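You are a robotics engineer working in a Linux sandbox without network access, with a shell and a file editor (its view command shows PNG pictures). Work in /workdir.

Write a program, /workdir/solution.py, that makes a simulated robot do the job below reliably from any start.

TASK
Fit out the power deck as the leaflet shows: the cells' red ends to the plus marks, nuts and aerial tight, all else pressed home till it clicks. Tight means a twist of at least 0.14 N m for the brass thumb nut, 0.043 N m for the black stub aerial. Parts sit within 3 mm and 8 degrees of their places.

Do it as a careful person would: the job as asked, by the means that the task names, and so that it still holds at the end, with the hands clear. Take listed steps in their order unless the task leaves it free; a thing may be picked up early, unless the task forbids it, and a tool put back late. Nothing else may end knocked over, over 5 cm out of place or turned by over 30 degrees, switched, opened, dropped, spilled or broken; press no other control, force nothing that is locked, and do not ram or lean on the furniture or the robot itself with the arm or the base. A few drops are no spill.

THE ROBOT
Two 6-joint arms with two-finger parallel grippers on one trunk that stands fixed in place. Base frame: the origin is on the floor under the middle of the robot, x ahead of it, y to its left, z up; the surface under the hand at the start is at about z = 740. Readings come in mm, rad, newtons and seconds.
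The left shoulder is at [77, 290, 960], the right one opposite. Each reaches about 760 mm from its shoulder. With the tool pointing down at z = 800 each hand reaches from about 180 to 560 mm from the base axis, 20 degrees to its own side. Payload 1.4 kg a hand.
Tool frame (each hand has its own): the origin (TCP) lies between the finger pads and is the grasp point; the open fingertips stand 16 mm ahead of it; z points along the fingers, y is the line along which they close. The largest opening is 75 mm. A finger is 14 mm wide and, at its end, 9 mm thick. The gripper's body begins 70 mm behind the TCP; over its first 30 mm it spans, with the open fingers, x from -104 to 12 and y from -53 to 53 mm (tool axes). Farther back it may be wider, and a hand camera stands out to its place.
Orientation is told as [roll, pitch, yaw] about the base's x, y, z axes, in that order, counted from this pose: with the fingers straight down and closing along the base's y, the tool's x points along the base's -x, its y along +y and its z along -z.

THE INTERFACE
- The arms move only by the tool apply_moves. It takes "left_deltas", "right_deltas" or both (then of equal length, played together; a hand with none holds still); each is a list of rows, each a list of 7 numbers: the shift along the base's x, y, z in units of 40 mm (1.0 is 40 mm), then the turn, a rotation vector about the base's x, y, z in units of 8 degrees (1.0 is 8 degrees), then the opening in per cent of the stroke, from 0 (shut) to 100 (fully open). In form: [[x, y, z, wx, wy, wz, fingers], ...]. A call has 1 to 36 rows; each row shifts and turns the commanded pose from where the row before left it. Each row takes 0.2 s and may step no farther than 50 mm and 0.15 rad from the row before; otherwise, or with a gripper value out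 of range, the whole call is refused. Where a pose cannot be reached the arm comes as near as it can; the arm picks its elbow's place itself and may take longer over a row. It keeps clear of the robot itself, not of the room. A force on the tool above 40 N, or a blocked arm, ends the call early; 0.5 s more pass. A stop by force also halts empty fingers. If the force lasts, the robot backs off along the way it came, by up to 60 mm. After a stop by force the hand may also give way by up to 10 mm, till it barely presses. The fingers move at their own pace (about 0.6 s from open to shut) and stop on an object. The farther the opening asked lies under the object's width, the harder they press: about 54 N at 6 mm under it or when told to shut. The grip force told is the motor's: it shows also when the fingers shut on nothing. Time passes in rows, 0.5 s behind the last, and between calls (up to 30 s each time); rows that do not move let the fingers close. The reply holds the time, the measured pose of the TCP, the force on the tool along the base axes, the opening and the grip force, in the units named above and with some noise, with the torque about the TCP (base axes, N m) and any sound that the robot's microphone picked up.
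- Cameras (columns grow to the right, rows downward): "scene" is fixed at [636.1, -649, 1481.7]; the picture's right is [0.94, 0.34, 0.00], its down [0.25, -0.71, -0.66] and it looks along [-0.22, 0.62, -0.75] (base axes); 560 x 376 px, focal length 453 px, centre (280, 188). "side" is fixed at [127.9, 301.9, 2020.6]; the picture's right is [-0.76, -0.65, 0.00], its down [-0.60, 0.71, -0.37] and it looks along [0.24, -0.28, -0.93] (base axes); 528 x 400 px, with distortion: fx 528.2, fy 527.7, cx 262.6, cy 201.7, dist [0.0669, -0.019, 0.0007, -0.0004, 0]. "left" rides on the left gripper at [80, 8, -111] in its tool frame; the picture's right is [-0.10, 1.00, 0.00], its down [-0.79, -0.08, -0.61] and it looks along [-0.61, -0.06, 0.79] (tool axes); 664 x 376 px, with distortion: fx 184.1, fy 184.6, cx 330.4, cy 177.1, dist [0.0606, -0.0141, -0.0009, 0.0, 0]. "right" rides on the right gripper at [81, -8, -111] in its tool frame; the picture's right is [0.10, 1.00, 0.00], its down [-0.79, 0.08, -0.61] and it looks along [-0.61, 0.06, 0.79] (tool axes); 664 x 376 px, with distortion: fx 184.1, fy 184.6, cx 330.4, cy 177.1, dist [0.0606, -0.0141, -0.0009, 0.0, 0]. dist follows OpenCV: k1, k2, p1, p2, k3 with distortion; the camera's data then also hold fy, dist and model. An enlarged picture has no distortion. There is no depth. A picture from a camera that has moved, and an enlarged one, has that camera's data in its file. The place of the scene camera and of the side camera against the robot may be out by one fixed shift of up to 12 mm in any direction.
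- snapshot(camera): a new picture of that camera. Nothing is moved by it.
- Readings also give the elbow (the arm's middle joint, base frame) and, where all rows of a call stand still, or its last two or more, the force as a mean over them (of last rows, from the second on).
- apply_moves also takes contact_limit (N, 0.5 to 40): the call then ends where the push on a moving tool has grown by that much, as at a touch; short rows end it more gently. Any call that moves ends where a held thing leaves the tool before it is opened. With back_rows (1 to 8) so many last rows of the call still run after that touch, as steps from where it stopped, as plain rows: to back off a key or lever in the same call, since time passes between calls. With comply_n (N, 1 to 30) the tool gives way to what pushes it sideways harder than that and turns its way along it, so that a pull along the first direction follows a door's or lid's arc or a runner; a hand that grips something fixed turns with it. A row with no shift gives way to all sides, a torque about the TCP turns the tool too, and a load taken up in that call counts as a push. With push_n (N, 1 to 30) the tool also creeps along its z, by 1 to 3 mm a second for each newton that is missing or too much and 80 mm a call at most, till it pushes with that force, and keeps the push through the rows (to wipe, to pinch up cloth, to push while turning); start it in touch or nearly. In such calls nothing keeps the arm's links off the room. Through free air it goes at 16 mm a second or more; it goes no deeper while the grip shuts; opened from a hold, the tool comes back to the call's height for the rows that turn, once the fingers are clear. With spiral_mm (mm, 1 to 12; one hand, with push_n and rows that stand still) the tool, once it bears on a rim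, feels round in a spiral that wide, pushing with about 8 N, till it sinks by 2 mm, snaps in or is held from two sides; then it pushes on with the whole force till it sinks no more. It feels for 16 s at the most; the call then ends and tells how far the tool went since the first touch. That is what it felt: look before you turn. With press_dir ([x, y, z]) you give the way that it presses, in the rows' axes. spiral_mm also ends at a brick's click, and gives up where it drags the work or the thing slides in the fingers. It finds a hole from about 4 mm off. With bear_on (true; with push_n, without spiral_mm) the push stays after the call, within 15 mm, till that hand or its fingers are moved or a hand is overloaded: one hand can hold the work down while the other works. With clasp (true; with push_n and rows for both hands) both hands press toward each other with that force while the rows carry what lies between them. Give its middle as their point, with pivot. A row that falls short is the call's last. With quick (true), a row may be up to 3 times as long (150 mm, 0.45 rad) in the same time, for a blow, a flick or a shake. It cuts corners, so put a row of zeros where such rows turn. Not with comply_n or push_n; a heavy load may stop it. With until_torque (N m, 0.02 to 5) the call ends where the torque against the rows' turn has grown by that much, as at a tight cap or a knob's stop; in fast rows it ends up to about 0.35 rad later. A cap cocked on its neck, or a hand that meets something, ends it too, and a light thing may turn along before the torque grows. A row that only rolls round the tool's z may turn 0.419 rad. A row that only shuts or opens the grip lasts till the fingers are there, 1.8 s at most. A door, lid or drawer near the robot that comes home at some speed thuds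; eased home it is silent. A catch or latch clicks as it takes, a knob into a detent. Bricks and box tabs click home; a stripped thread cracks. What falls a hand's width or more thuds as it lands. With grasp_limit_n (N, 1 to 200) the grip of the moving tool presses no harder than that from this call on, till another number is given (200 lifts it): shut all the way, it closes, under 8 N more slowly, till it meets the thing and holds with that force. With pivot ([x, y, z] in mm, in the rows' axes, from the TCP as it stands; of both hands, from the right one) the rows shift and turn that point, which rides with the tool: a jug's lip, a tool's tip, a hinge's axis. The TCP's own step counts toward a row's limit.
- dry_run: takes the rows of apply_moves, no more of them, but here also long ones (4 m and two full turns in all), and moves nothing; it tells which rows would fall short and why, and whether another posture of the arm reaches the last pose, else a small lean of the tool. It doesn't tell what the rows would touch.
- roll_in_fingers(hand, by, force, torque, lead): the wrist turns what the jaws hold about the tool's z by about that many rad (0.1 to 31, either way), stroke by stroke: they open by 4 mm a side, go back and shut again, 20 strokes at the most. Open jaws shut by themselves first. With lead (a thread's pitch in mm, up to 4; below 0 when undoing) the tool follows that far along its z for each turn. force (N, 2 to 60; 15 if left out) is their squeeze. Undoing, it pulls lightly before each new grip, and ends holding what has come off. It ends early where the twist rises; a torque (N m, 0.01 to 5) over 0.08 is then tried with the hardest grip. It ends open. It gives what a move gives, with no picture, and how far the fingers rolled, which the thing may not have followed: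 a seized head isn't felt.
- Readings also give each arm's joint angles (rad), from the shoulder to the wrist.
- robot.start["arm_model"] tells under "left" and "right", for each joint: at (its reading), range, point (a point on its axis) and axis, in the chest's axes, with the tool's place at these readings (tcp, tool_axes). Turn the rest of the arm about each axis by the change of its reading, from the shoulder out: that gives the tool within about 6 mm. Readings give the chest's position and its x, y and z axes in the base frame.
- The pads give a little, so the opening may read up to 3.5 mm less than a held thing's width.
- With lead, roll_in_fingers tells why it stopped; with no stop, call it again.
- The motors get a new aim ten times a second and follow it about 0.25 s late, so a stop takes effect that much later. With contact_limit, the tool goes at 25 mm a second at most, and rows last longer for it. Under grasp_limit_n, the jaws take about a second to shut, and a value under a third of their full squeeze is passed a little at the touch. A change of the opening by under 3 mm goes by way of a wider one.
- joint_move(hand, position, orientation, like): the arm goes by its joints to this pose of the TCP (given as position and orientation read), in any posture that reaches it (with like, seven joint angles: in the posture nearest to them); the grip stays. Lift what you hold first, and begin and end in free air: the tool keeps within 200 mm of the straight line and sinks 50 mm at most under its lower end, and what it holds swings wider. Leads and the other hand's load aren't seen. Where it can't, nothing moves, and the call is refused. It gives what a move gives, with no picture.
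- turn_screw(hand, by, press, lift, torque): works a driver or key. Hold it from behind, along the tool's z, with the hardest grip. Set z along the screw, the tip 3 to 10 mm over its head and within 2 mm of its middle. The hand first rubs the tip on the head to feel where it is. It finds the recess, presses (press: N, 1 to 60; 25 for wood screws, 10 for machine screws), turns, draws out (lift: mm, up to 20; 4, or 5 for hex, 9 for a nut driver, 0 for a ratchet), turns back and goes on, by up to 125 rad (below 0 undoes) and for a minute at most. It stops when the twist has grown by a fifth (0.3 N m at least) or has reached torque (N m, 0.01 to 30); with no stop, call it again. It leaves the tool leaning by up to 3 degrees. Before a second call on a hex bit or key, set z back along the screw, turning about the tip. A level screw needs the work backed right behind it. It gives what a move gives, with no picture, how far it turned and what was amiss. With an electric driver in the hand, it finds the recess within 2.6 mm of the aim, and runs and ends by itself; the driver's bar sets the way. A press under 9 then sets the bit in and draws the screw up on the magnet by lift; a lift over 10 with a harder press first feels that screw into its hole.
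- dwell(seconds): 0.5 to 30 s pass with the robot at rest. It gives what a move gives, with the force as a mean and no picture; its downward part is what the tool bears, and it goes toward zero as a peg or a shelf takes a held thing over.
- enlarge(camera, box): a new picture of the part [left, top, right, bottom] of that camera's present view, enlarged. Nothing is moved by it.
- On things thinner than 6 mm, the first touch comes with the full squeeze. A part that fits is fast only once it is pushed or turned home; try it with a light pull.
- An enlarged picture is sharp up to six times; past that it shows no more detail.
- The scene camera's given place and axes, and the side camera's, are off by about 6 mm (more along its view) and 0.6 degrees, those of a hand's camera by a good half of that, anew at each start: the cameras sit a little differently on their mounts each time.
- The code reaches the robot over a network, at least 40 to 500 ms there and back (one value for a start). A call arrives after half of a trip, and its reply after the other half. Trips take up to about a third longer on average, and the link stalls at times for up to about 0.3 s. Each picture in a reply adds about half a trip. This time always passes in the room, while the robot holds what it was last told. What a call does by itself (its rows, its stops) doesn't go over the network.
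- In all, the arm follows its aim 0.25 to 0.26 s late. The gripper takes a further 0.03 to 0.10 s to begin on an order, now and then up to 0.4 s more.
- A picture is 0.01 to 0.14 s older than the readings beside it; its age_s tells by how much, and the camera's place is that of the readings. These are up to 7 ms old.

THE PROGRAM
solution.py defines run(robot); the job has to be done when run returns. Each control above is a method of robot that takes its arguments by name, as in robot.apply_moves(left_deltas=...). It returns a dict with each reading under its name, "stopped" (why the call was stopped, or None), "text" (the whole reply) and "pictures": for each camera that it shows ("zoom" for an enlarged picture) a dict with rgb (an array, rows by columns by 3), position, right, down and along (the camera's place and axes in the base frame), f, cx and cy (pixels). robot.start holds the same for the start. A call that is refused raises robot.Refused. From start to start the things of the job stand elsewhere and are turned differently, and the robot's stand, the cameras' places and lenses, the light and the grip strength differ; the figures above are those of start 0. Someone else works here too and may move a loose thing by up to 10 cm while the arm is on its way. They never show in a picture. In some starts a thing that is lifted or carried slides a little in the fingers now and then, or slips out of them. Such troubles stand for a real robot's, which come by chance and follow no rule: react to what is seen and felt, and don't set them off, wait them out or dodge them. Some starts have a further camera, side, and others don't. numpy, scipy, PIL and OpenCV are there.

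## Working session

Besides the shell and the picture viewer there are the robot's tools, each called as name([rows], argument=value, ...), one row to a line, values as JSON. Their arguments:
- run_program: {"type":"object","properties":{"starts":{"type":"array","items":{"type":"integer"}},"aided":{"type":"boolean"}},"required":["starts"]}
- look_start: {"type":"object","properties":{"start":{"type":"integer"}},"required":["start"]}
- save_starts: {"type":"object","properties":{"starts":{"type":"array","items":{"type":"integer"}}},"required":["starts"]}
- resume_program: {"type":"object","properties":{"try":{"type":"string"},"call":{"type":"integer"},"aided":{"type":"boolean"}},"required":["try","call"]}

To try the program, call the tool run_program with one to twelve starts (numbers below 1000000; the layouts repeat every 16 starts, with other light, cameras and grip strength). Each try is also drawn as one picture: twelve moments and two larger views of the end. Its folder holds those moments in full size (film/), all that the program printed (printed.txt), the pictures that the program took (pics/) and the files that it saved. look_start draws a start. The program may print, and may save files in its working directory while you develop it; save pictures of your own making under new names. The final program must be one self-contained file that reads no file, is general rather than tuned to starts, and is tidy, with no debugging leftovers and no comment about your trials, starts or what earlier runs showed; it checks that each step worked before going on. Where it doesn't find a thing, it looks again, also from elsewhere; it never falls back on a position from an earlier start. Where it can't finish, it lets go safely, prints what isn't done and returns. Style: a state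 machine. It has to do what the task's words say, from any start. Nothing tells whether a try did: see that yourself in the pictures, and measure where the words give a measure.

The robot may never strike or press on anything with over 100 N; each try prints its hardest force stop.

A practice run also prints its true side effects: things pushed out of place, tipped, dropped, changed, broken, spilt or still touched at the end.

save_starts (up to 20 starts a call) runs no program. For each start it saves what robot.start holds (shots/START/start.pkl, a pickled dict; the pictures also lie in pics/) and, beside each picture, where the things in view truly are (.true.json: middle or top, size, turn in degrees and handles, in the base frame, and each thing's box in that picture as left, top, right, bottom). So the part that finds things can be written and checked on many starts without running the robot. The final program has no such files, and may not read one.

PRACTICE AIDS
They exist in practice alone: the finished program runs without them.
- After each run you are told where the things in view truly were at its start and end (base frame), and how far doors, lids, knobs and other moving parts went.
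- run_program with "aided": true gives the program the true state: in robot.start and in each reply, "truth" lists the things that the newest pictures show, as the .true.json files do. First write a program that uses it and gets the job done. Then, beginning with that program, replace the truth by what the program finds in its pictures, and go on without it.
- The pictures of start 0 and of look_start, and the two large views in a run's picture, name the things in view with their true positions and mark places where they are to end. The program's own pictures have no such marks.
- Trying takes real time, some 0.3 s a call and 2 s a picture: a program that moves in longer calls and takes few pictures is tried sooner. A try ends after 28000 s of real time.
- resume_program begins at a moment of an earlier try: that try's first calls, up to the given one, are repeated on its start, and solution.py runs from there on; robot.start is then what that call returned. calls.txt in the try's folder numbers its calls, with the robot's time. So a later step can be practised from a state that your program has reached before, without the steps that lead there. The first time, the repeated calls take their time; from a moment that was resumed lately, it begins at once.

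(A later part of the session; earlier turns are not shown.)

```bash
cd /workdir; sed -n 420,700p src/k_job.py
```

```text
        """Bring the part squarely over its seat, by what the camera shows of both."""
        hand, kind = self.move.hand, self.part.kind
        above = [*self.part.probe, kind.entry + 5]
        for doubt in (2, 1, 1):
            self.measure_held(doubt, 8 * DOWN)
            if self.has_slid() or (kind.thread and not hand.held.gauged):
                return self.replan
            miss = self.offset() - [*above, 0, 0, 0]
            log('align', miss / [1, 1, 1, DEG, DEG, DEG], self.part.probe)  # dev
            if norm(miss[:2]) < 1.0 and abs(miss[2]) < 3 and norm(miss[3:]) < min(2 * DEG, 0.6 / kind.radius):
                break
            hand.settle(self.tool_for(above), within=0.8)
        return self.insert

    def insert(self):
        """Lower the part into its guides."""
        hand, kind = self.move.hand, self.part.kind
        if kind.thread:
            hand.grip(0, squeeze=kind.thread.starting_grip)
        hand.advance(self.tool_for([*self.part.probe, -2]), step=2.5)
        if kind.thread:
            hand.bear(4.5)
        elif self.offset()[2] > kind.caught and not self.clicked:
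            hand.press(8)
        log('  at', self.offset()[:3] @ self.bench.deck[:3, :3], self.offset()[3:] @ self.bench.deck[:3, :3] / DEG, 'F', hand.force, 'lag', hand.lag[:3])  # dev
        if self.offset()[2] > kind.caught and not self.clicked:
            return self.feel
        self.part.placed = True
        hand.shift(-0.7 * hand.lag[:3] * [1, 1, 0])
        return self.start_thread if kind.thread else self.press

    def feel(self):
        """The part has landed on the rim of its guides: note where, lift it, and choose where to try next."""
        move, hand, part, kind = self.move, self.move.hand, self.part, self.part.kind
        self.measure_held(1, 5 * DOWN)
        if abs(self.offset()[2] - kind.entry) < 2 and not hand.held.gauged:
            self.gauge_at(kind.entry)
        part.misses.append(self.offset()[:2])
        pops, touch = self.ear.pops, hand.tool
        if kind.thread:
            hand.line(shifted(touch, [0, 0, 4]))
            if self.ear.pops > pops or self.bench.raised(hand, move.goal[:3, 3]) > 1.8:
                log('  caught after all')  # dev
                part.placed = True
                hand.line(touch)
                return self.start_thread
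        hand.line(shifted(touch, [0, 0, max(5, kind.entry + 5 - difference(move.goal, touch @ hand.held.pose)[2])]))
        if len(part.misses) > 7:
            part.tries += 2
            part.mishaps.append((hand, touch))
            hand.held.gauged = False
            return self.replan
        part.probe = next_probe(part.misses, move.goal[:3, 3] - hand.camera[:3, 3])
        hand.settle(self.tool_for([*part.probe, kind.entry + 5]), within=0.8)
        return self.align

    def press(self):
        """Push the part home, still holding it."""
        hand = self.move.hand
        if self.part.kind.clicks and not self.clicked:
            hand.press(20)
        if hand.force[2] < 5:
            hand.bear(7)
        log('  pressed', self.clicked, self.offset()[2], hand.force)  # dev
        return self.release

    def release(self):
        self.let_go(Thing(self.part.kind, self.move.goal), 2 * bool(self.part.kind.thread))
        return self.inspect

    def inspect(self):
        """Look at the part on its seat, and go on by what shows."""
        bench, move, part, kind = self.bench, self.move, self.part, self.part.kind
        view = bench.view(move.hand, apply(move.goal, kind.middle), 75 + 1.2 * kind.radius, deck_hides=False)
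        covariance = np.linalg.inv(spread(np.eye(4), [0.5, 0.5, 2], 2))
        match = max((Match(view, Thing(kind, shifted(move.goal, [0, 0, rise]), covariance),
                           [(bench.assembly, inv(view.camera) @ bench.deck, -0.3)], search=True)
                     for rise in (0, 4)), key=lambda match: match.agreement)
        offset = difference(move.goal, match.thing.pose)
        log('  result', kind.name, match.agreement, offset[:3] @ bench.deck[:3, :3], offset[3:] / DEG, self.clicked or part.tight)  # dev
        there = match.agreement > 0.3 and norm(offset[:2]) < 2.5 and -3.5 < offset[2] < kind.entry + 3
        part.rise = offset[2] * there
        if kind.thread:
            home = part.tight and part.rise < 3
        elif kind.clicks:
            home = (self.clicked and part.rise < 2.5) or (there and part.pushes > 1 and part.rise < 2)
        else:
            home = there and part.rise < 2 and norm(offset[3:5]) < 1.5 * DEG
        if home:
            return self.seated
        if not there:
            return self.lost
        part.pushes += 1
        if kind.thread:
            return self.screw if part.pushes < 5 else self.give_up(f'the {kind.name} would not tighten')
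        if part.pushes < 4:
            return self.push_home
        self.thing, part.placed = match.thing, False
        bench.things.append(self.thing)
        return self.plan

    def push_home(self):
        """Press on top of the part with the shut fingers."""
        move, kind = self.move, self.part.kind
        planner = self.planner(Thing(kind, move.goal), -1.0)
        top = apply(move.goal, kind.button) + [0, 0, self.part.rise]
        tools = [pose(top, rot_z(yaw_of(move.goal) + yaw) @ rot_y(tilt) @ TOOL_DOWN) @ pose([0, 0, -16])
                 for yaw in np.arange(8) * math.pi / 4 for tilt in (0, -0.2, 0.2)]
        costs = [(planner.cost(hand, shifted(tool, 2 * DOWN), 0) + 30 * (1 + tool[2, 2]) + apart(tool, hand.tool) / 300, hand, tool)
                 for hand in self.able_hands for tool in tools]
        cost, hand, tool = min(costs, key=lambda option: option[0])
        if cost == math.inf:
            self.part.pushes += 1
            return self.inspect
        move.hand, hand.opening = hand, 8
        self.travel(hand, shifted(tool, [0, 0, 12]))
        hand.grip(0)
        hand.settle(shifted(tool, [0, 0, 4]), within=1.0)
        hand.advance(shifted(tool, 8 * DOWN))
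        hand.press(30)
        log('  pushed', self.clicked, hand.force)  # dev
        hand.line(shifted(hand.tool, [0, 0, 14]))
        hand.grip(8 if self.suspects else 34)
        return self.inspect

    def turning(self, hand, tool):
        """Poses of the tool round the seat's axis, counterclockwise, as far to both sides as the hand has room to go."""
        obstacles, shape = self.bench.obstacles(), gripper(round(self.part.kind.thread.width + 7))
        sides = []
        for sign in (-1, 1):
            tools = (turned_about(self.move.goal[:3, 3], rot_z(sign * 0.14 * k)) @ tool for k in range(sign > 0, 24))
            sides.append(list(itertools.takewhile(
                lambda other: hand.model.margin(other) > 0.12 and obstacles.clearance(shape, other)[0] > 0.3, tools)))
        return sides[0][::-1] + sides[1]

    def start_thread(self):
        """Turn the part back while bearing on it, so that the threads meet squarely, then give it a first stroke."""
        hand = self.move.hand
        start = shifted(hand.tool, [*-self.offset()[:2], -1.5])
        tools = self.turning(hand, start)
        here = min(range(len(tools)), key=lambda k: apart(tools[k], start), default=0)
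        log('  span', len(tools), here)  # dev
        hand.follow([hand.joints(tool) for tool in tools[here:] + tools[::-1]])
        log('  first', self.offset()[:3], hand.force, hand.torque)  # dev
        return self.release

    def screw(self):
        """Run the part down its thread, stroke by stroke, till it resists."""
        move, kind = self.move, self.part.kind
        grips = [pose(move.goal[:3, 3] + [0, 0, kind.floor + 17.5], rot_z(yaw) @ TOOL_DOWN) for yaw in (0, 0.8, -0.8)]
        tools, hand = max(((self.turning(hand, grip), hand) for hand in self.able_hands for grip in grips),
                          key=lambda option: min(len(option[0]), 22) + 3 * (option[1] is move.hand))
        if len(tools) < 4:
            return self.give_up(f'there is no room to turn the {kind.name}')
        move.hand, hand.opening = hand, kind.thread.width + 7
        first = min(range(len(tools)), key=lambda k: abs(k - len(tools) / 2))
        self.travel(hand, shifted(tools[first], [0, 0, max(14, kind.top - kind.floor + 10)]))
        self.bench.view(hand, move.goal[:3, 3], 110)
        hand.settle(tools[first], within=1.0)
        twists = []
        for stroke in range(math.ceil(55 / (0.14 * len(tools)))):
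            if not self.wind_back(tools[1 if stroke else first:], STROKE_GRIP):
                break
            hand.follow([hand.joints(shifted(tool, 2 * DOWN)) for tool in tools[-2::-1]])
            twists.append(hand.twist)
            idle = min(np.median(twists), 0.08)
            log('  stroke', stroke, len(tools), 'twist %.3f' % hand.twist, 'T', hand.torque, 'F', hand.force, hand.lag[:3], hand.gap)  # dev
            if hand.torque[2] > 0.14 or hand.twist > idle + 0.1:
                self.part.tight = self.tighten(tools, idle)
                if self.part.tight:
                    break
        return self.release

    def wind_back(self, tools, squeeze):
        """Open the fingers, turn them back and grip anew. Tells whether the part is between them."""
        hand, width = self.move.hand, self.part.kind.thread.width
        hand.grip(width + 7)
        hand.follow([hand.joints(tool) for tool in tools])
        hand.grip(0, squeeze=squeeze)
        return abs(hand.gap - width) < 4

    def tighten(self, tools, idle):
        """Grip the part hard and turn it on in small steps. Tells whether it took well over the twist asked for."""
        hand, thread, twists = self.move.hand, self.part.kind.thread, [0.0, 0.0]
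        self.wind_back(tools[1:], thread.final_grip)
        for tool in tools[-2::-1]:
            hand.follow([hand.joints(shifted(tool, DOWN))])
            twists.append((hand.twist - idle + hand.torque[2] - 0.04) / 2)
            log('  tighten', 'twist %.3f' % hand.twist, twists[-1], 'T', hand.torque, 'F', hand.force)  # dev
            if min(twists[-2:]) > 1.4 * thread.tight + 0.08:
                break
        return sorted(twists)[-2] > 1.15 * thread.tight + 0.04

    def seated(self):
        """Note the part as fitted. After a pop that no click has made good, its neighbours need another look."""
        bench, move, ear = self.bench, self.move, self.ear
        bench.set_fitted(move.seat, move.goal)
        if move.seat.kind in (BOARD, NUT):
            bench.measure_board(move.hand)
        clipped = [seat for seat in bench.fitted if seat.kind.clicks]
        if ear.clicks - ear.pops >= len(clipped):
            self.suspects = []
        elif ear.popped_at is not None:
            clipped.sort(key=lambda seat: norm((bench.goal(seat)[:3, 3] - ear.popped_at)[:2]))
            self.suspects = [seat for seat in clipped if seat is not move.seat][:3]
        self.part = ear.popped_at = None
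        return self.review if self.suspects else self.choose

    def review(self):
        """Press a part that may have come loose once more."""
        seat = self.suspects.pop(0)
        self.part = Progress([seat], self.ear.clicks)
        self.part.placed, self.part.pushes = True, 2
        self.move = Move(0.0, self.move.hand, goal=self.bench.deck @ self.bench.fitted[seat], seat=seat)
        self.bench.set_fitted(seat, None)
        log('review', seat.kind.name)  # dev
        return self.push_home

    # ----- states for when something has gone wrong, and the end -----

    def lost(self):
        """Search for a part that has left the hand or its seat, outward from the hand."""
        part = self.part
        part.placed, part.tight, part.tries = False, False, part.tries + 1
        self.widen_search(part.kind)
        self.focus, self.sought = np.r_[self.move.hand.tool[:2, 3], TABLE_Z], {part.kind: self.bench.loose_count(part.kind)}
        self.bench.seen[:], self.move = False, None
        return self.survey

    def recover(self, trouble):
        """Get clear after a stop or a slip, and take the work up again from how things now are."""
        self.troubles += 1
        log('TROUBLE', repr(trouble))  # dev
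        if self.troubles > MOST_TROUBLES:
            return self.give_up(str(trouble)) if self.troubles < MOST_TROUBLES + 5 else None
        if self.failure and not self.bench:
            return None
        if self.part is None or self.move is None:
            return self.find_deck if self.bench is None else self.calibrate if self.sought is None else self.survey
        hand, load = self.move.hand, self.move.hand.held
        if self.part.placed:
            return self.release
        self.part.mishaps.append((hand, hand.tool))
        if load and hand.gap < load.width - 5:
            hand.held = None
        elif not load and hand.opening < hand.gap - 1:
            hand.grip(hand.gap + 7)
        raised = lifted(hand, hand.tool, 25, 0)
        if hand.model.margin(raised) > 0:
            hand.line(raised)
        if hand.held:
            hand.grip(0)
            load.gauged = False
            self.measure_held(4)
            return self.replan
        return self.lost if load else self.choose

    def give_up(self, why):
        """Note why the job cannot be finished; the next state lets go of what is held."""
        self.failure = self.failure or why
        hand = self.move and self.move.hand
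        return self.finish if not (hand and hand.held) else self.release if self.part.placed else self.replan

    def finish(self):
        """Take the hands clear of the work."""
        for hand in self.hands if self.bench else ():
            hand.swing(*route(hand, self.bench.obstacles(), hand.home))


def run(robot):
    job = Job(robot)
    state = job.find_deck
    while state:
        try:
            state = state()
        except (Trouble, robot.Refused, ArithmeticError, ValueError) as trouble:
            state = functools.partial(job.recover, trouble)
    if job.empty_seats:
        print(f'Stopped: {job.failure}. Not fitted:', ', '.join(seat.kind.name for seat in job.empty_seats))
    else:
        print('The power deck is fitted out.')
```

```bash
cd /workdir; cat src/f_arm.py src/i_move.py
```

```text
# ---------------------------------------------------------------------------
# The arms. The motors' readings are some degrees off, so each arm learns its
# own errors from its pictures of the deck; all other code uses true poses.
# ---------------------------------------------------------------------------

class ArmModel:
    """Where the tool and its camera truly are at given joint readings."""

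    FOOT, OFFSET, SAG, PLAY, MOUNT = slice(0, 6), slice(6, 12), slice(12, 16), slice(16, 22), slice(22, 28)
    SPREAD = np.r_[25, 25, 12, 1 * DEG, 1 * DEG, 3 * DEG, [2 * DEG] * 6, [1.5 * DEG] * 4,
                   [0.08 * DEG] * 6, 3, 3, 6, [0.35 * DEG] * 3]

    def __init__(self, kinematics, told_mount):
        self.kinematics, self.told_mount = kinematics, told_mount
        self.errors = np.zeros(len(self.SPREAD))
        self.covariance = np.diag(self.SPREAD ** 2)
        self.sightings, self.barred = [], []

    @property
    def foot(self):
        at = pose(self.kinematics.points[0])
        return at @ twist(self.errors[self.FOOT]) @ inv(at)

    @property
    def mount(self):
        """The camera's pose in the tool's frame."""
        return self.told_mount @ twist(self.errors[self.MOUNT])

    def loads(self, q):
        """About what torque the arm's own weight puts on joints 2 to 5."""
        tool, points, axes = self.kinematics.frames(q)
        weights = np.array([1, 1, 0.6, 1]) / 1000
        middles = np.array([(points[1] + points[2]) / 2, (points[2] + points[3]) / 2, points[4], apply(tool, [0, 0, -100])])
        levers = np.array([weights[j - 1:] @ (middles[j - 1:] - points[j]) for j in range(1, 5)])
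        return axes[1:5, 1] * levers[:, 0] - axes[1:5, 0] * levers[:, 1]

    def bend(self, q, sense):
        return self.errors[self.OFFSET] + self.errors[self.PLAY] * sense + np.r_[0, self.errors[self.SAG] * self.loads(q), 0]

    def tool(self, q, sense):
        return self.foot @ self.kinematics.forward(q + self.bend(q, sense))

    def joints(self, tool, sense):
        """The readings at which the tool is truly at this pose; None if it is out of reach."""
        true = self.kinematics.inverse(inv(self.foot) @ tool)
        return None if true is None else true - self.bend(true - self.bend(true, sense), sense)

    def margin(self, tool):
        """How far the nearest joint is from its end at this pose; negative if the arm cannot or could not get there."""
        told = inv(self.foot) @ tool
        true = self.kinematics.inverse(told)
        if true is None or any(norm(tool[:3, 3] - other[:3, 3]) < 20 and apart(tool, other) < 25 for other in self.barred):
            return -1.0
        x, y, z = apply(told, gripper(20).corners).T
        x, y, shoulder = x - self.kinematics.foot[0], np.abs(y), abs(self.kinematics.foot[1])
        if (((x < 105) & (z < 885) & (y < 420)) | ((x < 60) & (y < shoulder + 30)) | (np.hypot(x, y - shoulder) < 70)).any():
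            return -1.0
        return self.kinematics.margin(true - self.errors[self.OFFSET])

    def predict(self, q, sense, where):
        """A thing's pose in the camera's frame and its derivative by the errors; q is None for the tool's own fingers."""
        slopes = np.zeros((6, len(self.SPREAD)))
        if q is None:
            seen = inv(self.mount) @ where
        else:
            tool, points, axes = self.kinematics.frames(q + self.bend(q, sense))
            camera = self.foot @ tool @ self.mount
            seen, points, axes = inv(camera) @ where, apply(self.foot, points), axes @ self.foot[:3, :3].T
            joints = np.vstack([np.cross(axes, where[:3, 3] - points).T, axes.T])
            slopes[:, self.FOOT] = motion_at(where[:3, 3] - points[0])
            slopes[:, self.OFFSET], slopes[:, self.PLAY] = joints, joints * sense
            slopes[:, self.SAG] = joints[:, 1:5] * self.loads(q)
            slopes = np.kron(np.eye(2), camera[:3, :3].T) @ slopes
        slopes[:, self.MOUNT] = motion_at(seen[:3, 3])
        return seen, -slopes

    def learn(self, q, sense, where, seen, covariance):
        """Take in that a thing at `where` showed at `seen`, and solve for the errors again."""
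        self.sightings.append((q, sense, where, seen, np.linalg.inv(covariance)))
        for width in (1e4, 100, 15) if len(self.sightings) < 12 else (15,):
            information, pull = np.diag(self.SPREAD ** -2), -self.errors / self.SPREAD ** 2
            for q, sense, where, seen, weight in self.sightings:
                expected, slopes = self.predict(q, sense, where)
                miss = difference(expected, seen)
                weighted = slopes.T @ weight / (1 + miss @ weight @ miss / width)
                information, pull = information + weighted @ slopes, pull + weighted @ miss
            self.covariance = np.linalg.inv(information)
            self.errors = self.errors + self.covariance @ pull


class Trouble(Exception):
    """An arm did not get where it was sent, or a hand lost what it held."""


class Ear:
    """Keeps count of the clicks of parts going home and the pops of parts coming loose, and notes where the last pop was."""

    def __init__(self):
        self.clicks = self.pops = self.last_click = 0
        self.popped_at = None

    def hear(self, sounds, place):
        for sound in sounds.split(', '):
            if sound in ('snap', 'click'):
                self.last_click = self.clicks = self.clicks + 1
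            elif sound == 'pop':
                self.last_click, self.pops, self.popped_at = 0, self.pops + 1, place


class Hand:
    """One arm with its gripper and camera.

    `aim` is the commanded pose, `sense` the side of its play that each joint lies on, and `drift` what the last
    picture showed of an error that the model does not explain.
    """

    STROKE = 75.0
    STIFFNESS = 2.2        # newtons for each mm that the commanded pose lies beyond a touch
    WRIST_STIFFNESS = 10   # N m for each rad
    GIVE = 0.16            # mm for each newton that the arm bends unseen by its motors

    def __init__(self, robot, side, ear):
        self.robot, self.side, self.ear = robot, side, ear
        self.kinematics = Kinematics(robot.start, side)
        self.lens = robot.start['pictures'][side]
        self.q, self.sense, self.drift = np.array(robot.start[side + '_joint angles'])[JOINTS], np.zeros(6), np.zeros(3)
        self.opening, self.balance, self.held = self.STROKE, np.ones(3), None
        self.note(robot.start)
        self.aim = self.reading
        self.model = ArmModel(self.kinematics, inv(self.reading) @ Picture(self.lens).told)

    def note(self, reply, corners=()):
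        """Take in a reply; `corners` are joint readings that the arm has passed on its way."""
        self.time, self.gap, self.squeeze = reply['t'], reply[self.side + '_finger_gap'], reply[self.side + '_grip_force']
        self.force = np.array(reply.get(self.side + '_mean force', reply[self.side + '_contact_force']))
        self.torque = np.array(reply[self.side + '_wrist_torque'])
        self.reading = tool_pose(reply[self.side + '_position'], reply[self.side + '_orientation'])
        self.ear.hear(reply.get('heard', ''), self.reading[:3, 3])
        now = self.kinematics.inverse(self.reading)
        for q in (*corners, np.array(reply[self.side + '_joint angles'])[JOINTS] if now is None else now):
            self.q, self.sense = q, np.clip(self.sense + (q - self.q) / (0.1 * DEG), -1, 1)

    @property
    def bent(self):
        """The shift by which the arm gives way as it presses down."""
        return -DOWN * self.GIVE * max(0.0, self.force[2] - 1.5)

    @property
    def tool(self):
        return shifted(self.model.tool(self.q, self.sense), self.drift + self.bent)

    @property
    def camera(self):
        return self.tool @ self.model.mount

    @property
    def lag(self):
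        """The shift and turn by which the commanded pose lies beyond the readings."""
        return (difference(self.reading, self.aim).reshape(2, 3) @ self.model.foot[:3, :3].T).ravel()

    @property
    def commanded(self):
        """Where the tool would be if nothing held it back."""
        return moved(shifted(self.tool, -self.bent), self.lag)

    @property
    def twist(self):
        """The torque with which the last joint turns clockwise, reckoned from how far it stays behind."""
        return self.WRIST_STIFFNESS * self.kinematics.axes[5, 2] * (self.q[5] - self.kinematics.inverse(self.aim)[5])

    @property
    def deck_sightings(self):
        return sum(q is not None for q, *_ in self.model.sightings)

    @property
    def home(self):
        """A pose out of the way of the work and of the other arm."""
        side = np.sign(self.kinematics.foot[1])
        return self.model.foot @ pose(self.kinematics.foot + [175, side * 130, 1000], rot_z(side * 0.5) @ TOOL_DOWN)

    def play(self, steps, corners=(), **options):
        """Send steps of the commanded pose, in mm and rad along the axes of the readings."""
        percent = float(np.clip(100 * self.opening / self.STROKE, 0, 100))
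        for first in range(0, len(steps), 36):
            batch = steps[first:first + 36]
            rows = [[*(step[:3] / 40).tolist(), *(step[3:] / (8 * DEG)).tolist(), percent] for step in batch]
            reply = self.robot.apply_moves(**{self.side + '_deltas': rows}, **options)
            self.note(reply, [q for row, q in corners if first <= row < first + 36])
            self.aim = functools.reduce(moved, batch, self.aim)
            why = reply['stopped'] or next((key for key in reply if 'out of reach' in key), '')
            if why or 'heard' in reply: log('   said', why[:90], reply.get('heard', ''))  # dev
            if why:
                self.aim = self.reading
            if self.held and self.gap < self.held.width - 5:
                raise Trouble('a part slipped out of the fingers')
            if why and (self.held or 'left the tool' not in why):
                raise Trouble(why)
            if why:
                break

    def joints(self, tool):
        q = self.model.joints(shifted(tool, -self.drift), self.sense)
        if q is None:
            raise Trouble('a pose is out of reach')
        return q

    def follow(self, joints, corners=(), **options):
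        """Play a path given as joint readings, from where the arm is."""
        poses, steps = [self.aim] + [self.kinematics.forward(q) for q in joints], []
        for step in (difference(a, b) for a, b in zip(poses, poses[1:])):
            parts = math.ceil(max(norm(step[:3]) / 49, norm(step[3:]) / 0.148, 0.1))
            steps += [step / parts] * parts
        self.play(steps, corners, **options)

    def line(self, target, pace=10.0, **options):
        """Move straight to a pose, by about `pace` mm a row, easing in and out."""
        start = self.commanded
        way, bend = difference(start, target), np.abs(self.joints(target) - self.joints(start))[:4].max()
        rows = math.ceil(1.2 * max(norm(way[:3]), 100 * norm(way[3:]), 220 * bend, 0.1) / pace)
        self.follow([self.joints(moved(start, way * share)) for share in eased(rows)], **options)

    def path(self, targets):
        """Joint readings, row by row, that lead through these poses and ease in and out at each; and the corners."""
        path, corners = [self.q], []
        for target in targets:
            start, end = path[-1], self.joints(target)
            rows = math.ceil(1.5 * max(self.kinematics.length(start, end), np.abs(end - start)[:3].max() / 0.16)) + 1
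            corners.append((len(path) - 1, start))
            path += [start + (end - start) * share for share in eased(rows)]
        return path[1:], corners

    def swing(self, *targets):
        """Move through free air, by the joints."""
        self.drift = np.zeros(3)
        self.follow(*self.path(targets))
        lag, miss = difference(self.aim, self.reading), difference(self.tool, targets[-1])
        if norm(miss[:3]) > 15 or norm(miss[3:]) > 5 * DEG:
            self.aim = self.reading
            raise Trouble('the arm fell short')
        self.aim = moved(self.aim, 0.2 * lag)

    def shift(self, by, **options):
        """Shift the commanded pose, whatever the arm has done so far."""
        self.line(shifted(self.commanded, by), **options)

    def settle(self, target, within=0.5):
        """Move straight to a pose, and make up for what the joints' friction leaves undone."""
        self.line(target)
        for _ in range(2):
            miss = difference(self.tool, target)[:3]
            if norm(miss[:2]) < within and abs(miss[2]) < 2:
                break
            self.shift(0.5 * miss)

    def advance(self, target, way=DOWN, step=3.0):
        """Go along a line to a pose in short steps, or till the tool meets something. Tells whether it met something."""
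        free = np.clip(self.force[2], 1, 3)
        for _ in range(40):
            before = self.tool
            miss = difference(before, target)[:3]
            ahead = miss @ way
            if ahead < 0.6:
                break
            stride = min(step, ahead)
            self.shift(way * stride + 0.4 * (miss - ahead * way))
            held_back = self.lag[:3] @ way > 2.6 and difference(before, self.tool)[:3] @ way < 0.5 * stride + 0.1
            if held_back or self.force[2] > free + 2.8:
                return True
        return False

    def bear(self, force):
        """Lean straight down, on what the tool touches, with about so many newtons."""
        for _ in range(3):
            if abs(force - self.force[2]) > 1.3:
                self.shift(DOWN * np.clip((force - self.force[2]) / self.STIFFNESS, -10, 3))

    def press(self, most):
        """Push down ever harder, up to so many newtons or till something clicks."""
        clicks = self.ear.clicks
        for _ in range(20):
            if self.ear.clicks > clicks or self.force[2] > most:
                break
            self.shift(DOWN * 2.2)
            log('    push', self.tool[2, 3] - DECK_Z, self.force, self.lag[:3], self.gap)  # dev

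    def grip(self, opening, squeeze=200):
        self.opening = opening
        self.play([np.zeros(6)], grasp_limit_n=squeeze)

    def look(self, point, width):
        """An enlarged picture from this hand's camera, centred on a point and about so many mm wide there."""
        lens = self.lens
        matrix = np.array([[lens['f'], 0, lens['cx']], [0, lens.get('fy', lens['f']), lens['cy']], [0, 0, 1]])
        seen = apply(inv(self.camera), [point])
        middle = cv2.projectPoints(seen, np.zeros(3), np.zeros(3), matrix, np.array(lens.get('dist', [0.0] * 5)))[0].ravel()
        size = np.array(lens['rgb'].shape[1::-1])
        half = size / np.clip(size[0] / lens['f'] * norm(seen) / width, 1.2, 6) / 2
        middle = np.clip(middle, half, size - half)
        reply = self.robot.enlarge(camera=self.side, box=[*(middle - half).tolist(), *(middle + half).tolist()])
        return Picture(reply['pictures']['zoom'], self.balance)

    def blockers(self):
        """What of the hand itself is in its camera's way."""
        return [(hand_in_view(round(self.gap)), inv(self.model.mount), 1.0)]

    def bulk(self):
        """The shape of the hand with what it holds, in the tool's frame."""
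        shape = gripper(round(max(self.gap, self.opening)))
        return Shape(shape.solids + [self.held.kind.bounds.placed(self.held.pose)], 50) if self.held else shape

    def sight(self, picture, shape, where, blockers=(), on_tool=False):
        """Match a shape whose true pose is known, and learn the arm's errors from it. Tells whether it matched."""
        q, common = (None, ([0.15, 0.3, 1.0], 0.5)) if on_tool else (self.q, (0.25, 0.08))
        where = where if on_tool else shifted(where, -self.bent)
        guess, slopes = self.model.predict(q, self.sense, where)
        covariance = slopes @ self.model.covariance @ slopes.T + np.linalg.inv(spread(guess, 0.7, 0.2))
        fit = locate(picture, shape, guess, covariance, blockers, good=0.7)
        log('sight', self, fit, guess)  # dev
        if fit.score < (0.55 if apart(guess, fit.pose) < 4 else 0.68) or fit.count < (60 if on_tool else 150):
            return False
        drift = np.diag([0.0 if on_tool else 0.6 ** 2] * 3 + [0] * 3)
        doubt = fit.doubt(*common) + drift
        self.model.learn(q, self.sense, where, fit.pose, doubt)
        miss = difference(self.model.predict(q, self.sense, where)[0], fit.pose)
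        self.drift = -self.camera[:3, :3] @ (drift @ np.linalg.solve(doubt, miss))[:3]
        return True


# ---------------------------------------------------------------------------
# Getting about: safe ways for a hand, and good places to look from
# ---------------------------------------------------------------------------

def lifted(hand, tool, rise, pull):
    """A pose raised and drawn in toward the arm's foot."""
    outward = np.r_[(tool[:3, 3] - hand.model.foot[:3, :3] @ hand.kinematics.foot)[:2], 0]
    return shifted(tool, [0, 0, rise] - unit(outward) * np.clip(norm(outward) - 330, 0, pull))


def room_at(hand, obstacles, shape, tool):
    """How far a hand keeps from everything, the table included."""
    return min(*obstacles.clearance(shape, tool), apply(tool, shape.corners)[:, 2].min() - TABLE_Z)


def route(hand, obstacles, target):
    """The poses by way of which a hand best gets to a target."""
    start, shape, ways = hand.tool, hand.bulk(), []
    rooms = [room_at(hand, obstacles, shape, tool) for tool in (start, target)]
    for rise, pull, by_home in ((0, 0, 0), (45, 0, 0), (90, 0, 0), (60, 60, 0), (130, 130, 0), (60, 0, 1), (110, 110, 1)):
        ends = [lifted(hand, tool, max(0, min(rise, TABLE_Z + 90 + rise - tool[2, 3])), pull) for tool in (start, target)]
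        way = [tool for tool, near in zip(ends, (start, target)) if norm(tool - near) > 5 and hand.model.margin(tool) > 0]
        way[len(way) // 2:len(way) // 2] = [hand.home] * by_home
        shortfall = 0.0
        for q in hand.path(way + [target])[0]:
            tool = hand.model.tool(q, hand.sense)
            away = [apart(tool, end) for end in (start, target)]
            wanted = min(15, *(room + 0.3 * distance - 1 for room, distance in zip(rooms, away)))
            shortfall += max(0, wanted - room_at(hand, obstacles, shape, tool)) + 20 * (hand.model.margin(tool) < 0 < min(away) - 30)
        ways.append((shortfall, way + [target]))
        if shortfall == 0:
            break
    log('route', hand.side, [round(s) for s, _ in ways])  # dev
    return min(ways, key=lambda way: way[0])[1]


def viewpoint(hand, obstacles, point, slant=0.0):
    """The tool's pose for a good look down at a point, and a measure of how coarse that look is."""
    foot, mount, options = hand.kinematics.foot, hand.model.mount, []
    for back, side, height in itertools.product((-60, 0, 60, 120, 200, 300, 400), (0, -130, 130), (290, 370, 460)):
        outward = unit(np.r_[(point - foot)[:2], 0])
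        eye = point - outward * back + np.cross([0, 0, side], outward) + [0, 0, height]
        facing = rot_z(math.atan2(*(eye - foot)[1::-1]))
        sight = (point - eye) @ facing
        tilt = np.clip(math.atan2(sight[0], -sight[2]) - 12 * DEG, -25 * DEG, 50 * DEG)
        turn = facing @ rot_y(-tilt) @ rot_z(slant) @ TOOL_DOWN
        if -10 * DEG < math.atan2(-(sight @ facing.T @ turn)[0], (sight @ facing.T @ turn)[2]) < 24 * DEG:
            options.append((norm(sight) ** 2 / height - 1.2 * slant * side, pose(eye - turn @ mount[:3, 3], turn)))
    for coarseness, tool in sorted(options, key=lambda option: option[0]):
        if hand.model.margin(tool) > 0.08 and room_at(hand, obstacles, gripper(12), tool) > 15:
            return coarseness, tool
    return math.inf, None


def calibration_poses(hand, bench):
    """Safe and varied poses of the tool from which its camera has the deck in view."""
    chance, obstacles, poses = np.random.default_rng(0), bench.obstacles(), []
    corners = apply(bench.deck, [(x, y, 0) for x in (-90, 90) for y in (-40, 40)])
    body = hand.blockers()[0][0]
    for _ in range(6000):
        azimuth, radius, height, tilt, lean, roll = chance.uniform([-1.6, 200, 830, -0.2, -0.45, -1.8], [1.6, 560, 990, 0.8, 0.45, 1.8])
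        tool = pose(hand.kinematics.foot, rot_z(azimuth)) @ pose([radius, 0, height], rot_y(-tilt) @ rot_x(lean) @ rot_z(roll) @ TOOL_DOWN)
        camera = tool @ hand.model.mount
        seen = apply(inv(camera), corners)
        eye = apply(inv(bench.deck), camera[:3, 3])
        if ((np.abs(seen[:, :2]) < seen[:, 2:] * [1.2, 0.8]).all() and norm(eye[:2]) < 1.2 * eye[2] and norm(eye) < 520
                and not body.hides(apply(inv(tool), corners), hand.model.mount[:3, 3], 4).any()
                and hand.model.margin(tool) > 0.15 and room_at(hand, obstacles, gripper(12), shifted(tool, [0, 0, -15])) > 15):
            poses.append(tool)
            if len(poses) == 120:
                break
    return poses


def information_gain(hand, deck, tool):
    """How much a sighting of the deck from this pose would tell of the arm's errors."""
    seen, slopes = hand.model.predict(hand.joints(tool), np.zeros(6), deck)
    far = norm(seen[:3, 3]) / 300
    weight = spread(seen, [0.5 * far, 0.5 * far, 0.8 * far], [0.35 * far, 0.25 * far, 0.15 * far])
    return np.linalg.slogdet(np.eye(6) + weight @ slopes @ hand.model.covariance @ slopes.T)[1]
```

```bash
cd /workdir; cat src/j_plan.py src/h_bench.py
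```

```text
# ---------------------------------------------------------------------------
# Planning: which hand takes a part, and how; and where it is put down on the way, if it must be
# ---------------------------------------------------------------------------

RELEASE_PLAY = 2.5
SLANTS = np.radians([(3.75 * k, lean) for k in range(-48, 48) for lean in ((0,) if k % 2 else (0, -8, 8, -15, 15))
                     if k % 2 == 0 or 8 < abs(k) < 16])


class Grasp:
    """The tool's pose in a part's frame as the fingers close, and once the part has settled between them."""

    def __init__(self, tool, held, width, opening, tilt, cost):
        self.tool, self.held, self.width, self.opening, self.tilt, self.cost = tool, held, width, opening, tilt, cost


def place_pads(kind, pinch, turn, opening, up):
    """Where the tool, turned so, best lies on a pinch, and the cost of that."""
    axis, middle, size = pinch
    grid = np.insert(np.mgrid[-3:4, -3:4].reshape(2, -1).T / 7, axis, 0, axis=1) * size
    half = np.eye(3)[axis] * size / 2 * (kind is not CELL)
    faces = np.array([grid + half, grid - half]) @ turn
    offsets = np.array([(x, 0, z) for x in np.arange(-9, 9.1, 1.5) for z in np.arange(2, 20, 0.5)])
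    x, _, z = np.moveaxis(faces + offsets[:, None, None], -1, 0)
    covered = (np.abs(x) < 7) & (z < 16)
    face = size.prod() / size[axis]
    share = np.minimum(1, covered.mean(2).min(1) * face / min(face, 120))
    off_middle = np.linalg.norm(covered.sum(1) @ grid[:, :2] / np.maximum(covered.sum((1, 2)), 1)[:, None], axis=1)
    places = middle - offsets @ turn.T
    tips = np.vstack([solid.rings.reshape(-1, 3) for solid in gripper(opening).solids[:4]]) @ turn.T
    spare = places @ up + (tips @ up).min() - kind.lowest(pose(turn=np.array([up] * 3)))
    if turn[2, 2] < 0:
        spare = np.minimum(spare, places[:, 2] + tips[:16, 2].min() - kind.floor)
    costs = 3 * (1 - share) ** 2 + 0.03 * off_middle ** 2 + 0.15 * np.maximum(0, 2.5 - spare) + 0.002 * (offsets[:, 0] ** 2 + 16 - offsets[:, 2])
    costs[(spare < 0.7) | (share < 0.15)] = np.inf
    return places[costs.argmin()], costs.min()


@functools.lru_cache(None)
def grasps(kind, up):
    """The ways to grip a part whose own axes have `up` pointing away from the table."""
    up, found = unit(up), []
    for rank, pinch in enumerate(kind.pinches):
        axis, middle, size = pinch
        for sign, (tilt, lean) in itertools.product((1, -1), SLANTS):
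            closing = sign * np.eye(3)[axis]
            square = rot(closing * tilt) @ np.c_[np.cross(closing, [0, 0, -1]), closing, [0, 0, -1]]
            turn = square @ rot_x(lean)
            if turn[:, 2] @ up > -0.5 or abs(turn[:, 1] @ up) > 0.4 or (lean and not kind.fold):
                continue
            for play, penalty in ((5.5, 0), (3, 0.5)):
                opening = round(size[axis] * math.cos(lean) + size[2] * abs(math.sin(lean)) + 2 * play)
                place, cost = place_pads(kind, pinch, turn, opening, up)
                tool = pose(place, turn)
                if cost < math.inf and gripper(opening).distance(apply(inv(tool), kind.shape.cloud[::2])).min() > 0.2:
                    held = pose(middle + square @ turn.T @ (place - middle), square)
                    cost += penalty + 0.2 * rank + (lean / ((14 if kind is CELL else 8) * DEG)) ** 2
                    found.append(Grasp(tool, held, size[axis], opening, abs(tilt), cost))
    return sorted(found, key=lambda grasp: grasp.cost)


def grasps_at(kind, where):
    """Every (grasp, pose of the part) for a part that lies so; a round part may be thought of as turned."""
    poses = [where @ symmetry for symmetry in kind.symmetries[:12]] if not kind.fold else [where]
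    return [(grasp, other) for other in poses for grasp in grasps(kind, tuple(np.round(other[2, :3] * 25).astype(int)))]


def hinge(tool):
    """The point of a fuse about which it turns between the pads, for this pose of the tool in its frame."""
    face = np.array([(x, 0, z) for x in np.linspace(-2.5, 2.5, 6) for z in np.linspace(7.9, 19.4, 12)])
    x, _, z = apply(inv(tool), face).T
    return np.average(face, axis=0, weights=((np.abs(x) < 7) & (z < 16)) + 1e-3) + [0, 0, 1]


def slant_of(tool):
    """By how much the fingers lean across a fuse: positive where they point to its +x."""
    return math.atan2(tool[0, 2], -tool[2, 2])


def pivoted(tool, by):
    """The tool's pose in a fuse's frame once that has turned so far toward the fingers' line."""
    return turned_about(hinge(tool), rot_y(by * np.sign(slant_of(tool)))) @ tool


class Stroke:
    """A push of a fuse's blades against a wall. It leans by `lean` as they touch, and swings about their tips."""

    def __init__(self, wall, lean, tool):
        self.wall, self.lean = wall, lean
        self.angle = min(abs(slant_of(tool)), lean)
        facing = wall @ pose(turn=rot_z(0 if slant_of(tool) > 0 else math.pi))
        self.tools = [facing @ pose(turn=rot_y((lean - by) * np.sign(slant_of(tool)))) @ pivoted(tool, by)
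                      for by in np.linspace(0, self.angle, 7)]
        self.after = pivoted(tool, self.angle)


class Move:
    """One hand takes a part, thought of as lying at `start`, and brings it to `goal`: a seat or a place on the table.

    A fuse may need a `stroke` on the way.
    """

    def __init__(self, cost, hand=None, grasp=None, start=None, goal=None, seat=None, stroke=None):
        self.cost, self.hand, self.grasp, self.start = cost, hand, grasp, start
        self.goal, self.seat, self.stroke = goal, seat, stroke


class Planner:
    """Weighs the ways to bring a thing to one of some seats.

    `mishaps` are (hand, tool pose) that did not work out. The open fingers keep `least_room` mm from what is known.
    """

    STAGING = 3.0

    def __init__(self, bench, hands, thing, seats, mishaps, least_room=0.3):
        self.bench, self.hands, self.thing, self.kind, self.seats = bench, hands, thing, thing.kind, seats
        self.mishaps, self.least_room = mishaps, least_room
        self.obstacles, self.known_costs = bench.obstacles(without=thing), {}

    def cost(self, hand, tool, opening):
        """How awkward it is to have the tool at this pose."""
        key = hand, opening, np.round(tool * 50).astype(int).tobytes()
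        if key not in self.known_costs:
            self.known_costs[key] = math.inf
            shape = gripper(opening)
            heights = apply(tool, shape.corners)[:, 2] - TABLE_Z
            body = heights[shape.corners[:, 2] < -20].min()
            margin = min(hand.model.margin(tool), 0.3) if body > 3 and heights.min() > -3 else -1
            if margin > 0.04 and hand.model.margin(shifted(tool, [0, 0, 35])) > 0.02:
                known, unknown = self.obstacles.clearance(shape, tool, 12)
                if known > self.least_room:
                    cost = 2 * max(0, 1 - margin / 0.25) ** 2 + 3 * max(0, 1 - known / 4) ** 2
                    cost += 3 * (1 - unknown / 12) ** 2 + 2 * max(0, 1 - body / 15) ** 2
                    cost += sum(2.5 * math.exp(-apart(tool, other) / 40) for whose, other in self.mishaps if whose is hand)
                    self.known_costs[key] = cost
        return self.known_costs[key]

    def stroke(self, hand, tool):
        """The cost of standing up a fuse that is held so, and the best stroke to begin with."""
        best = math.inf, None
        for lean in np.radians([25, 15, 35, 45, 55]):
            model = Stroke(np.eye(4), lean, tool)
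            extra = 1 + (lean / (55 * DEG)) ** 2 + 1.5 * (lean > 50 * DEG) + 1.5 * (abs(slant_of(model.after)) / (25 * DEG)) ** 2
            for wall in WALLS:
                cost, wall = extra + 0.3 * (wall[2, 3] + 3), self.bench.deck @ wall
                for tool_there in model.tools[::3]:
                    cost += 0.5 * self.cost(hand, wall @ tool_there, 18) if cost < best[0] else 0
                if cost < best[0] and hand.model.margin(shifted(wall @ model.tools[-1], -12 * wall[:3, 0])) > 0.02:
                    best = cost, Stroke(wall, lean, tool)
        return best

    def entering(self, hand, held, width):
        """The best move that seats a part held so."""
        tilt, opening, best = math.acos(np.clip(-held[2, 2], -1, 1)), round(width + 2 * RELEASE_PLAY), Move(math.inf)
        if tilt < (25 if self.kind in FUSES else 60 if self.kind.fold else 7) * DEG:
            for seat, symmetry in itertools.product(self.seats, self.kind.symmetries):
                goal = self.bench.goal(seat) @ symmetry
                cost = (tilt / (25 * DEG)) ** 2 + self.cost(hand, goal @ held, opening) + self.strain(hand, goal @ held, seat)
                if cost < best.cost:
                    best = Move(cost, goal=goal, seat=seat)
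        return best

    def seating(self, hand, grasp):
        """The best move that seats a part held so, with a stroke on the way if that is better."""
        best = self.entering(hand, grasp.held, grasp.width)
        if self.kind in FUSES and 8 * DEG < grasp.tilt < 95 * DEG:
            upright = self.entering(hand, pivoted(grasp.held, abs(slant_of(grasp.held))), grasp.width)
            if upright.cost + 1 < best.cost:
                cost, upright.stroke = self.stroke(hand, grasp.held)
                upright.cost += cost
                upright.cost += BIAS(grasp)  # dev
                best = min(best, upright, key=lambda move: move.cost)
        return best

    def strain(self, hand, tool, seat):
        """A part that is screwed on wants the wrist near the middle of its range, and room to turn it."""
        if not self.kind.thread:
            return 0.0
        if min(hand.model.margin(shifted(tool, by)) for by in (0, self.bench.beside(seat) + [0, 0, 30])) < 0.02:
            return math.inf
        cramped = sum(hand.model.margin(tool @ pose(turn=rot_z(roll))) < 0.1 for roll in (-1.5, -0.8, 0.8, 1.5))
        return 0.3 * hand.model.joints(tool, np.zeros(6))[5] ** 2 + 0.6 * cramped

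    def picks(self):
        """Every way to take up the part, cheapest first."""
        moves = [Move(grasp.cost + self.cost(hand, start @ grasp.tool, grasp.opening), hand, grasp, start)
                 for grasp, start in grasps_at(self.kind, self.thing.pose) for hand in self.hands]
        return sorted((move for move in moves if move.cost < math.inf), key=lambda move: move.cost)

    def direct(self, picks):
        best = Move(math.inf)
        for pick in picks:
            if pick.cost >= best.cost:
                break
            end = self.seating(pick.hand, pick.grasp)
            if pick.cost + end.cost < best.cost:
                best = Move(pick.cost + end.cost, pick.hand, pick.grasp, pick.start, end.goal, end.seat, end.stroke)
        return best

    def free_spots(self):
        """Poses on the table, spread round the deck, where there is room to put the part down; and how cramped each is."""
        bench = self.bench
        taken = bench.ceiling > 0
        cells = np.round(apply(inv(bench.deck), self.obstacles.known)[:, :2] / bench.STEP).astype(int) + bench.MIDDLE
        taken[tuple(np.clip(cells, 0, np.array(taken.shape) - 1).T)] = True
        room = ndimage.distance_transform_edt(~ndimage.binary_closing(ndimage.binary_opening(taken, np.ones((2, 2))))) * bench.STEP
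        room -= norm(np.ptp(apply(self.thing.pose, self.kind.shape.corners), axis=0)[:2]) / 2
        worth = np.minimum(room, 40) - 0.08 * np.linalg.norm(bench.places - bench.deck[:3, 3], axis=2)
        worth[(room < 6) | (bench.places[..., 0] < 230)] = -np.inf
        spots = []
        while len(spots) < 14 and worth.max() > -np.inf:
            best = np.unravel_index(worth.argmax(), worth.shape)
            spots.append((bench.places[best], max(0, 1 - room[best] / 25)))
            worth[np.linalg.norm(bench.places - bench.places[best], axis=2) < 55] = -np.inf
        return [(pose(spot, rot_z(k * math.pi / 6)), cramped) for spot, cramped in spots for k in range(12)]

    def putting(self, pick, goal):
        """The cost of putting the part down so."""
        tool = goal @ pick.grasp.held
        if tool[2, 2] > -0.45 or apply(tool, gripper(20).corners)[:, 2].min() < TABLE_Z + 0.3:
            return math.inf
        return self.cost(pick.hand, tool, round(pick.grasp.width + 2 * RELEASE_PLAY) + 2)

    def staged(self, picks, posture, onward, limit=math.inf):
        """The first move of the best plan that puts the part down in a posture and grips it anew at an `onward` cost."""
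        best, firsts = Move(limit), {}
        for pick in picks:
            if (posture.rest @ pick.grasp.held)[2, 2] < -0.45:
                firsts.setdefault((pick.hand, np.round(pick.grasp.held[:3, :3], 2).tobytes()), pick)
        seconds = [(grasp.cost + onward(hand, grasp), hand, grasp, start)
                   for grasp, start in grasps_at(self.kind, posture.rest) if firsts and grasp.cost < 3.5 for hand in self.hands]
        seconds = sorted((second for second in seconds if second[0] < math.inf), key=lambda second: second[0])[:60]
        for place, cramped in self.free_spots if seconds else ():
            base, then = self.STAGING + cramped, math.inf
            for cost, hand, grasp, start in seconds:
                if cost >= then or base + picks[0].cost + cost >= best.cost:
                    break
                then = min(then, cost + self.cost(hand, place @ start @ grasp.tool, grasp.opening))
            for pick in firsts.values():
                if base + then + pick.cost >= best.cost:
                    break
                cost = base + then + pick.cost + self.putting(pick, place @ posture.rest)
                if cost < best.cost:
                    best = Move(cost, pick.hand, pick.grasp, pick.start, place @ posture.rest)
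        return best

    def first_move(self, picks, reluctance=0.0):
        """The first move of the best plan, or None; `reluctance` counts against putting the part down."""
        moves = [self.direct(picks)]
        if picks and moves[0].cost > picks[0].cost + self.STAGING + reluctance:
            moves.append(self.staged(picks, self.kind.at_rest, lambda *way: self.seating(*way).cost, moves[0].cost - reluctance))
        if not any(move.hand for move in moves):
            # A part that lies on its back is first laid on its side.
            moves = [self.staged(picks, posture, lambda _, grasp: (grasp.tilt / (40 * DEG)) ** 8)
                     for posture in self.kind.postures if self.thing.pose[2, 2] + 0.3 < posture.rest[2, 2] < 0.9]
        return min((move for move in moves if move.hand), key=lambda move: move.cost, default=None)

    def riddance(self, picks):
        """A move that only puts the part down somewhere free, as near to one of its postures as can be; or None."""
        best = Move(math.inf)
        for pick in picks[:10]:
            hanging = self.kind.posture(TOOL_DOWN @ pick.grasp.held[:3, :3].T)
            for rank, posture in enumerate([*self.kind.postures, hanging]):
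                for place, cramped in self.free_spots:
                    cost = pick.cost + cramped + 3 * min(rank, 1) + 3 * (posture is hanging)
                    cost += self.putting(pick, place @ posture.rest) if cost < best.cost else 0
                    if cost < best.cost:
                        best = Move(cost, pick.hand, pick.grasp, pick.start, place @ posture.rest)
        return best if best.hand else None


# ---------------------------------------------------------------------------
# What is known of the bench
# ---------------------------------------------------------------------------

class Obstacles:
    """Points on the things that are known, and on top of whatever may stand where the table was not seen."""

    def __init__(self, known, unknown):
        self.known = known
        self.clouds = [np.ascontiguousarray(cloud[np.argsort(cloud[:, 2])].T) for cloud in (known, unknown)]

    def clearance(self, shape, where, within=16):
        """How far a shape keeps from the known and from the unknown."""
        corners, into, distances = apply(where, shape.corners), inv(where), []
        low, high = corners.min(0) - within, corners.max(0) + within
        for cloud in self.clouds:
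            x, y, _ = cloud = cloud[:, np.searchsorted(cloud[2], low[2]):]
            near = cloud[:, (x > low[0]) & (x < high[0]) & (y > low[1]) & (y < high[1])].T
            distances.append(shape.distance(apply(into, near)).min(initial=within) if len(near) else within)
        return np.array(distances)


class Bench:
    """The deck with what is fitted to it, the loose things round it, and a map of how high all else may stand."""

    STEP, MIDDLE = 5.0, np.array([124, 72])

    def __init__(self, deck):
        self.deck, self.assembly, self.fitted = deck, DECK.shape, {}
        self.things, self.doubted, self.rests = [], [], []
        x, y = (np.indices((248, 196)) - self.MIDDLE[:, None, None]) * self.STEP
        self.places = apply(deck, np.stack([x, y, np.full_like(x, TABLE_Z - DECK_Z)], -1))
        self.ceiling = np.where(y > 200, 400.0, np.where(np.abs(x) > 330, 120.0, 70.0))
        self.seen = (np.abs(x) < 136) & (np.abs(y) < 62)
        self.ceiling[self.seen] = 0

    def goal(self, seat):
        return self.deck @ self.fitted.get(seat.on, np.eye(4)) @ seat.pose

    def beside(self, seat):
        """The shift from a seat to a free spot as high."""
        return self.deck[:3, :3] @ seat.beside

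    def set_fitted(self, seat, where):
        """Note the pose of the part in a seat, or None for an empty one."""
        self.fitted.pop(seat, None)
        if where is not None:
            self.fitted[seat] = inv(self.deck) @ where
        parts = [solid.placed(place) for other, place in self.fitted.items() for solid in other.kind.shape.solids]
        self.assembly = Shape(DECK.shape.solids + parts)

    def loose_count(self, kind):
        return sum(seat.kind is kind and seat not in self.fitted for seat in SEATS) if kind in KINDS else 1

    def loose(self, kind):
        """The best sightings of a kind, as many as there can be."""
        return sorted((t for t in self.things if t.kind is kind), key=lambda t: -t.quality)[:self.loose_count(kind)]

    def obstacles(self, without=None):
        known = [apply(self.deck, self.assembly.cloud)]
        known += [apply(t.pose, t.kind.shape.cloud) for t in self.things + self.rests if t is not without]
        unknown = ndimage.binary_opening(self.ceiling > 0, np.ones((3, 3)))
        heights = np.minimum(self.ceiling, 2.5 * self.STEP * ndimage.distance_transform_edt(unknown))
        sparse = (np.indices(heights.shape) % 2 == 0).all(0)
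        tops = (self.places + heights[..., None] * [0, 0, 1])[unknown & (sparse | (heights < 60))]
        return Obstacles(np.vstack(known), tops)

    def rest(self, thing, eye):
        """Slide a thing along the line of sight to where it rests: on the table, the cells' stand or the deck."""
        low = thing.kind.lowest(thing.pose) - TABLE_Z
        ray = (thing.middle - eye) / (thing.middle - eye)[2]
        thing.pose = shifted(thing.pose, ray * (10 * (thing.kind is BOARD and low > 5) - low))
        supports = [(self.assembly, self.deck)] + [(STAND_BASE, stand.pose) for stand in self.loose(STAND) if stand is not thing]
        for _ in range(45 * (thing.kind is not STAND)):
            points = apply(thing.pose, thing.kind.shape.cloud[::3])
            if all(shape.distance(apply(inv(where), points)).min() > -1.2 for shape, where in supports):
                break
            thing.pose = shifted(thing.pose, ray)

    def view(self, hand, point, width, deck_hides=True):
        """A picture from a hand's camera, placed by the deck if enough of that shows."""
        picture, blockers = hand.look(point, width), hand.blockers()
        held = [hand.held.blocker(hand.model.mount, 3)] if hand.held else []
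        hand.sight(picture, self.assembly, self.deck, blockers + held)
        hidden, deck = picture.covered(blockers), inv(hand.camera) @ self.deck
        if deck_hides:
            hidden |= picture.covered([(self.assembly, deck, 1.0)]) & ~strange(picture, self.assembly, deck)
            blockers += [(self.assembly, deck, -0.3)]
        return View(picture, hand.camera, self.deck, blockers, hidden)

    def measure_board(self, hand):
        """Measure where the board has come to lie, since it has some play on its studs."""
        board = Thing(BOARD, self.deck @ self.fitted[BOARD_SEAT])
        picture = hand.look(board.middle, 210)
        nuts = [Thing(NUT, self.goal(seat)).blocker(hand.camera) for seat in self.fitted if seat.kind is NUT]
        blockers = hand.blockers() + nuts
        if hand.sight(picture, DECK.shape, self.deck, blockers + [board.blocker(hand.camera, 1.5)]):
            guess = inv(hand.camera) @ board.pose
            fit = Fit(picture, BOARD.shape, guess, guess, spread(guess, 1, [0.2, 0.2, 0.7]), blockers, (10, 6, 4, 3))
            where = at_height(hand.camera @ fit.pose, hand.camera, board.pose[2, 3])
            log('board', fit.score, fit.count, untwist(inv(self.goal(BOARD_SEAT)) @ hand.camera @ fit.pose) / [1, 1, 1, DEG, DEG, DEG], untwist(inv(self.goal(BOARD_SEAT)) @ where)[:2])  # dev
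            if fit.score > 0.6 and apart(where, self.goal(BOARD_SEAT)) < 3:
                self.set_fitted(BOARD_SEAT, level(where, where[2, 3]))

    def raised(self, hand, point):
        """How much higher than it belongs a point of the deck shows."""
        picture, guess = hand.look(point, 110), inv(hand.camera) @ self.deck
        blockers = hand.blockers() + [hand.held.blocker(hand.model.mount, 3)]
        fit = locate(picture, self.assembly, guess, np.linalg.inv(spread(guess, [0.7, 0.7, 2], [2, 1.5, 0.3])), blockers)
        return apply(hand.camera @ fit.pose @ inv(self.deck), point)[2] - point[2]

    def observe(self, hand, point, postures):
        """Look at the bench round a point, and bring the list of things and the map up to date."""
        view = self.view(hand, point, 430)
        for thing in self.loose(STAND):
            if thing.quality > SURE:
                view.explain(thing)
                postures = [(kind, posture) for kind, posture in postures if kind is not STAND]
        found, sought = view.find(postures), {kind for kind, _ in postures}
        for old in list(self.things):
            twins = [new for new in found if new.kind is old.kind and norm(new.middle - old.middle) < 8 + 0.5 * old.kind.radius]
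            points = apply(old.pose, old.kind.shape.cloud[::8])
            in_full = view.at(view.free, points, 20).mean() > 0.9
            if twins and not in_full and twins[0].quality < old.quality:
                found.remove(twins[0])
            elif twins or view.at(view.bare, points).mean() > 0.6 or (in_full and old.kind in sought):
                self.things.remove(old)
        for thing in found:
            thing.examined = norm(thing.middle - point) < 30
            thing.quality *= 0.7 ** sum(other.kind is thing.kind and other.near(thing, -other.kind.radius) for other in self.doubted)
        self.things += found
        for thing in sorted(found, key=lambda thing: thing.kind is not STAND):
            self.rest(thing, view.camera[:3, 3])
            if thing.kind is BOARD and thing.quality > SURE and thing.pose[2, 3] > TABLE_Z + 5:
                self.rests = [Thing(REST, level(thing.pose, TABLE_Z))]
        for thing in self.rests:
            view.explain(thing)
        clear = view.explained & view.free
        for height in (0, 10, 25, 50, 90, 150):
            self.ceiling = np.where(view.at(clear, self.places + [0, 0, height]), np.minimum(self.ceiling, height), self.ceiling)
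        self.seen |= view.at(view.free, self.places, 30) | view.at(clear, self.places)
        log('observe', hand.side, apply(inv(self.deck), point), [(t.kind.name, round(float(t.quality), 2)) for t in found])  # dev
```

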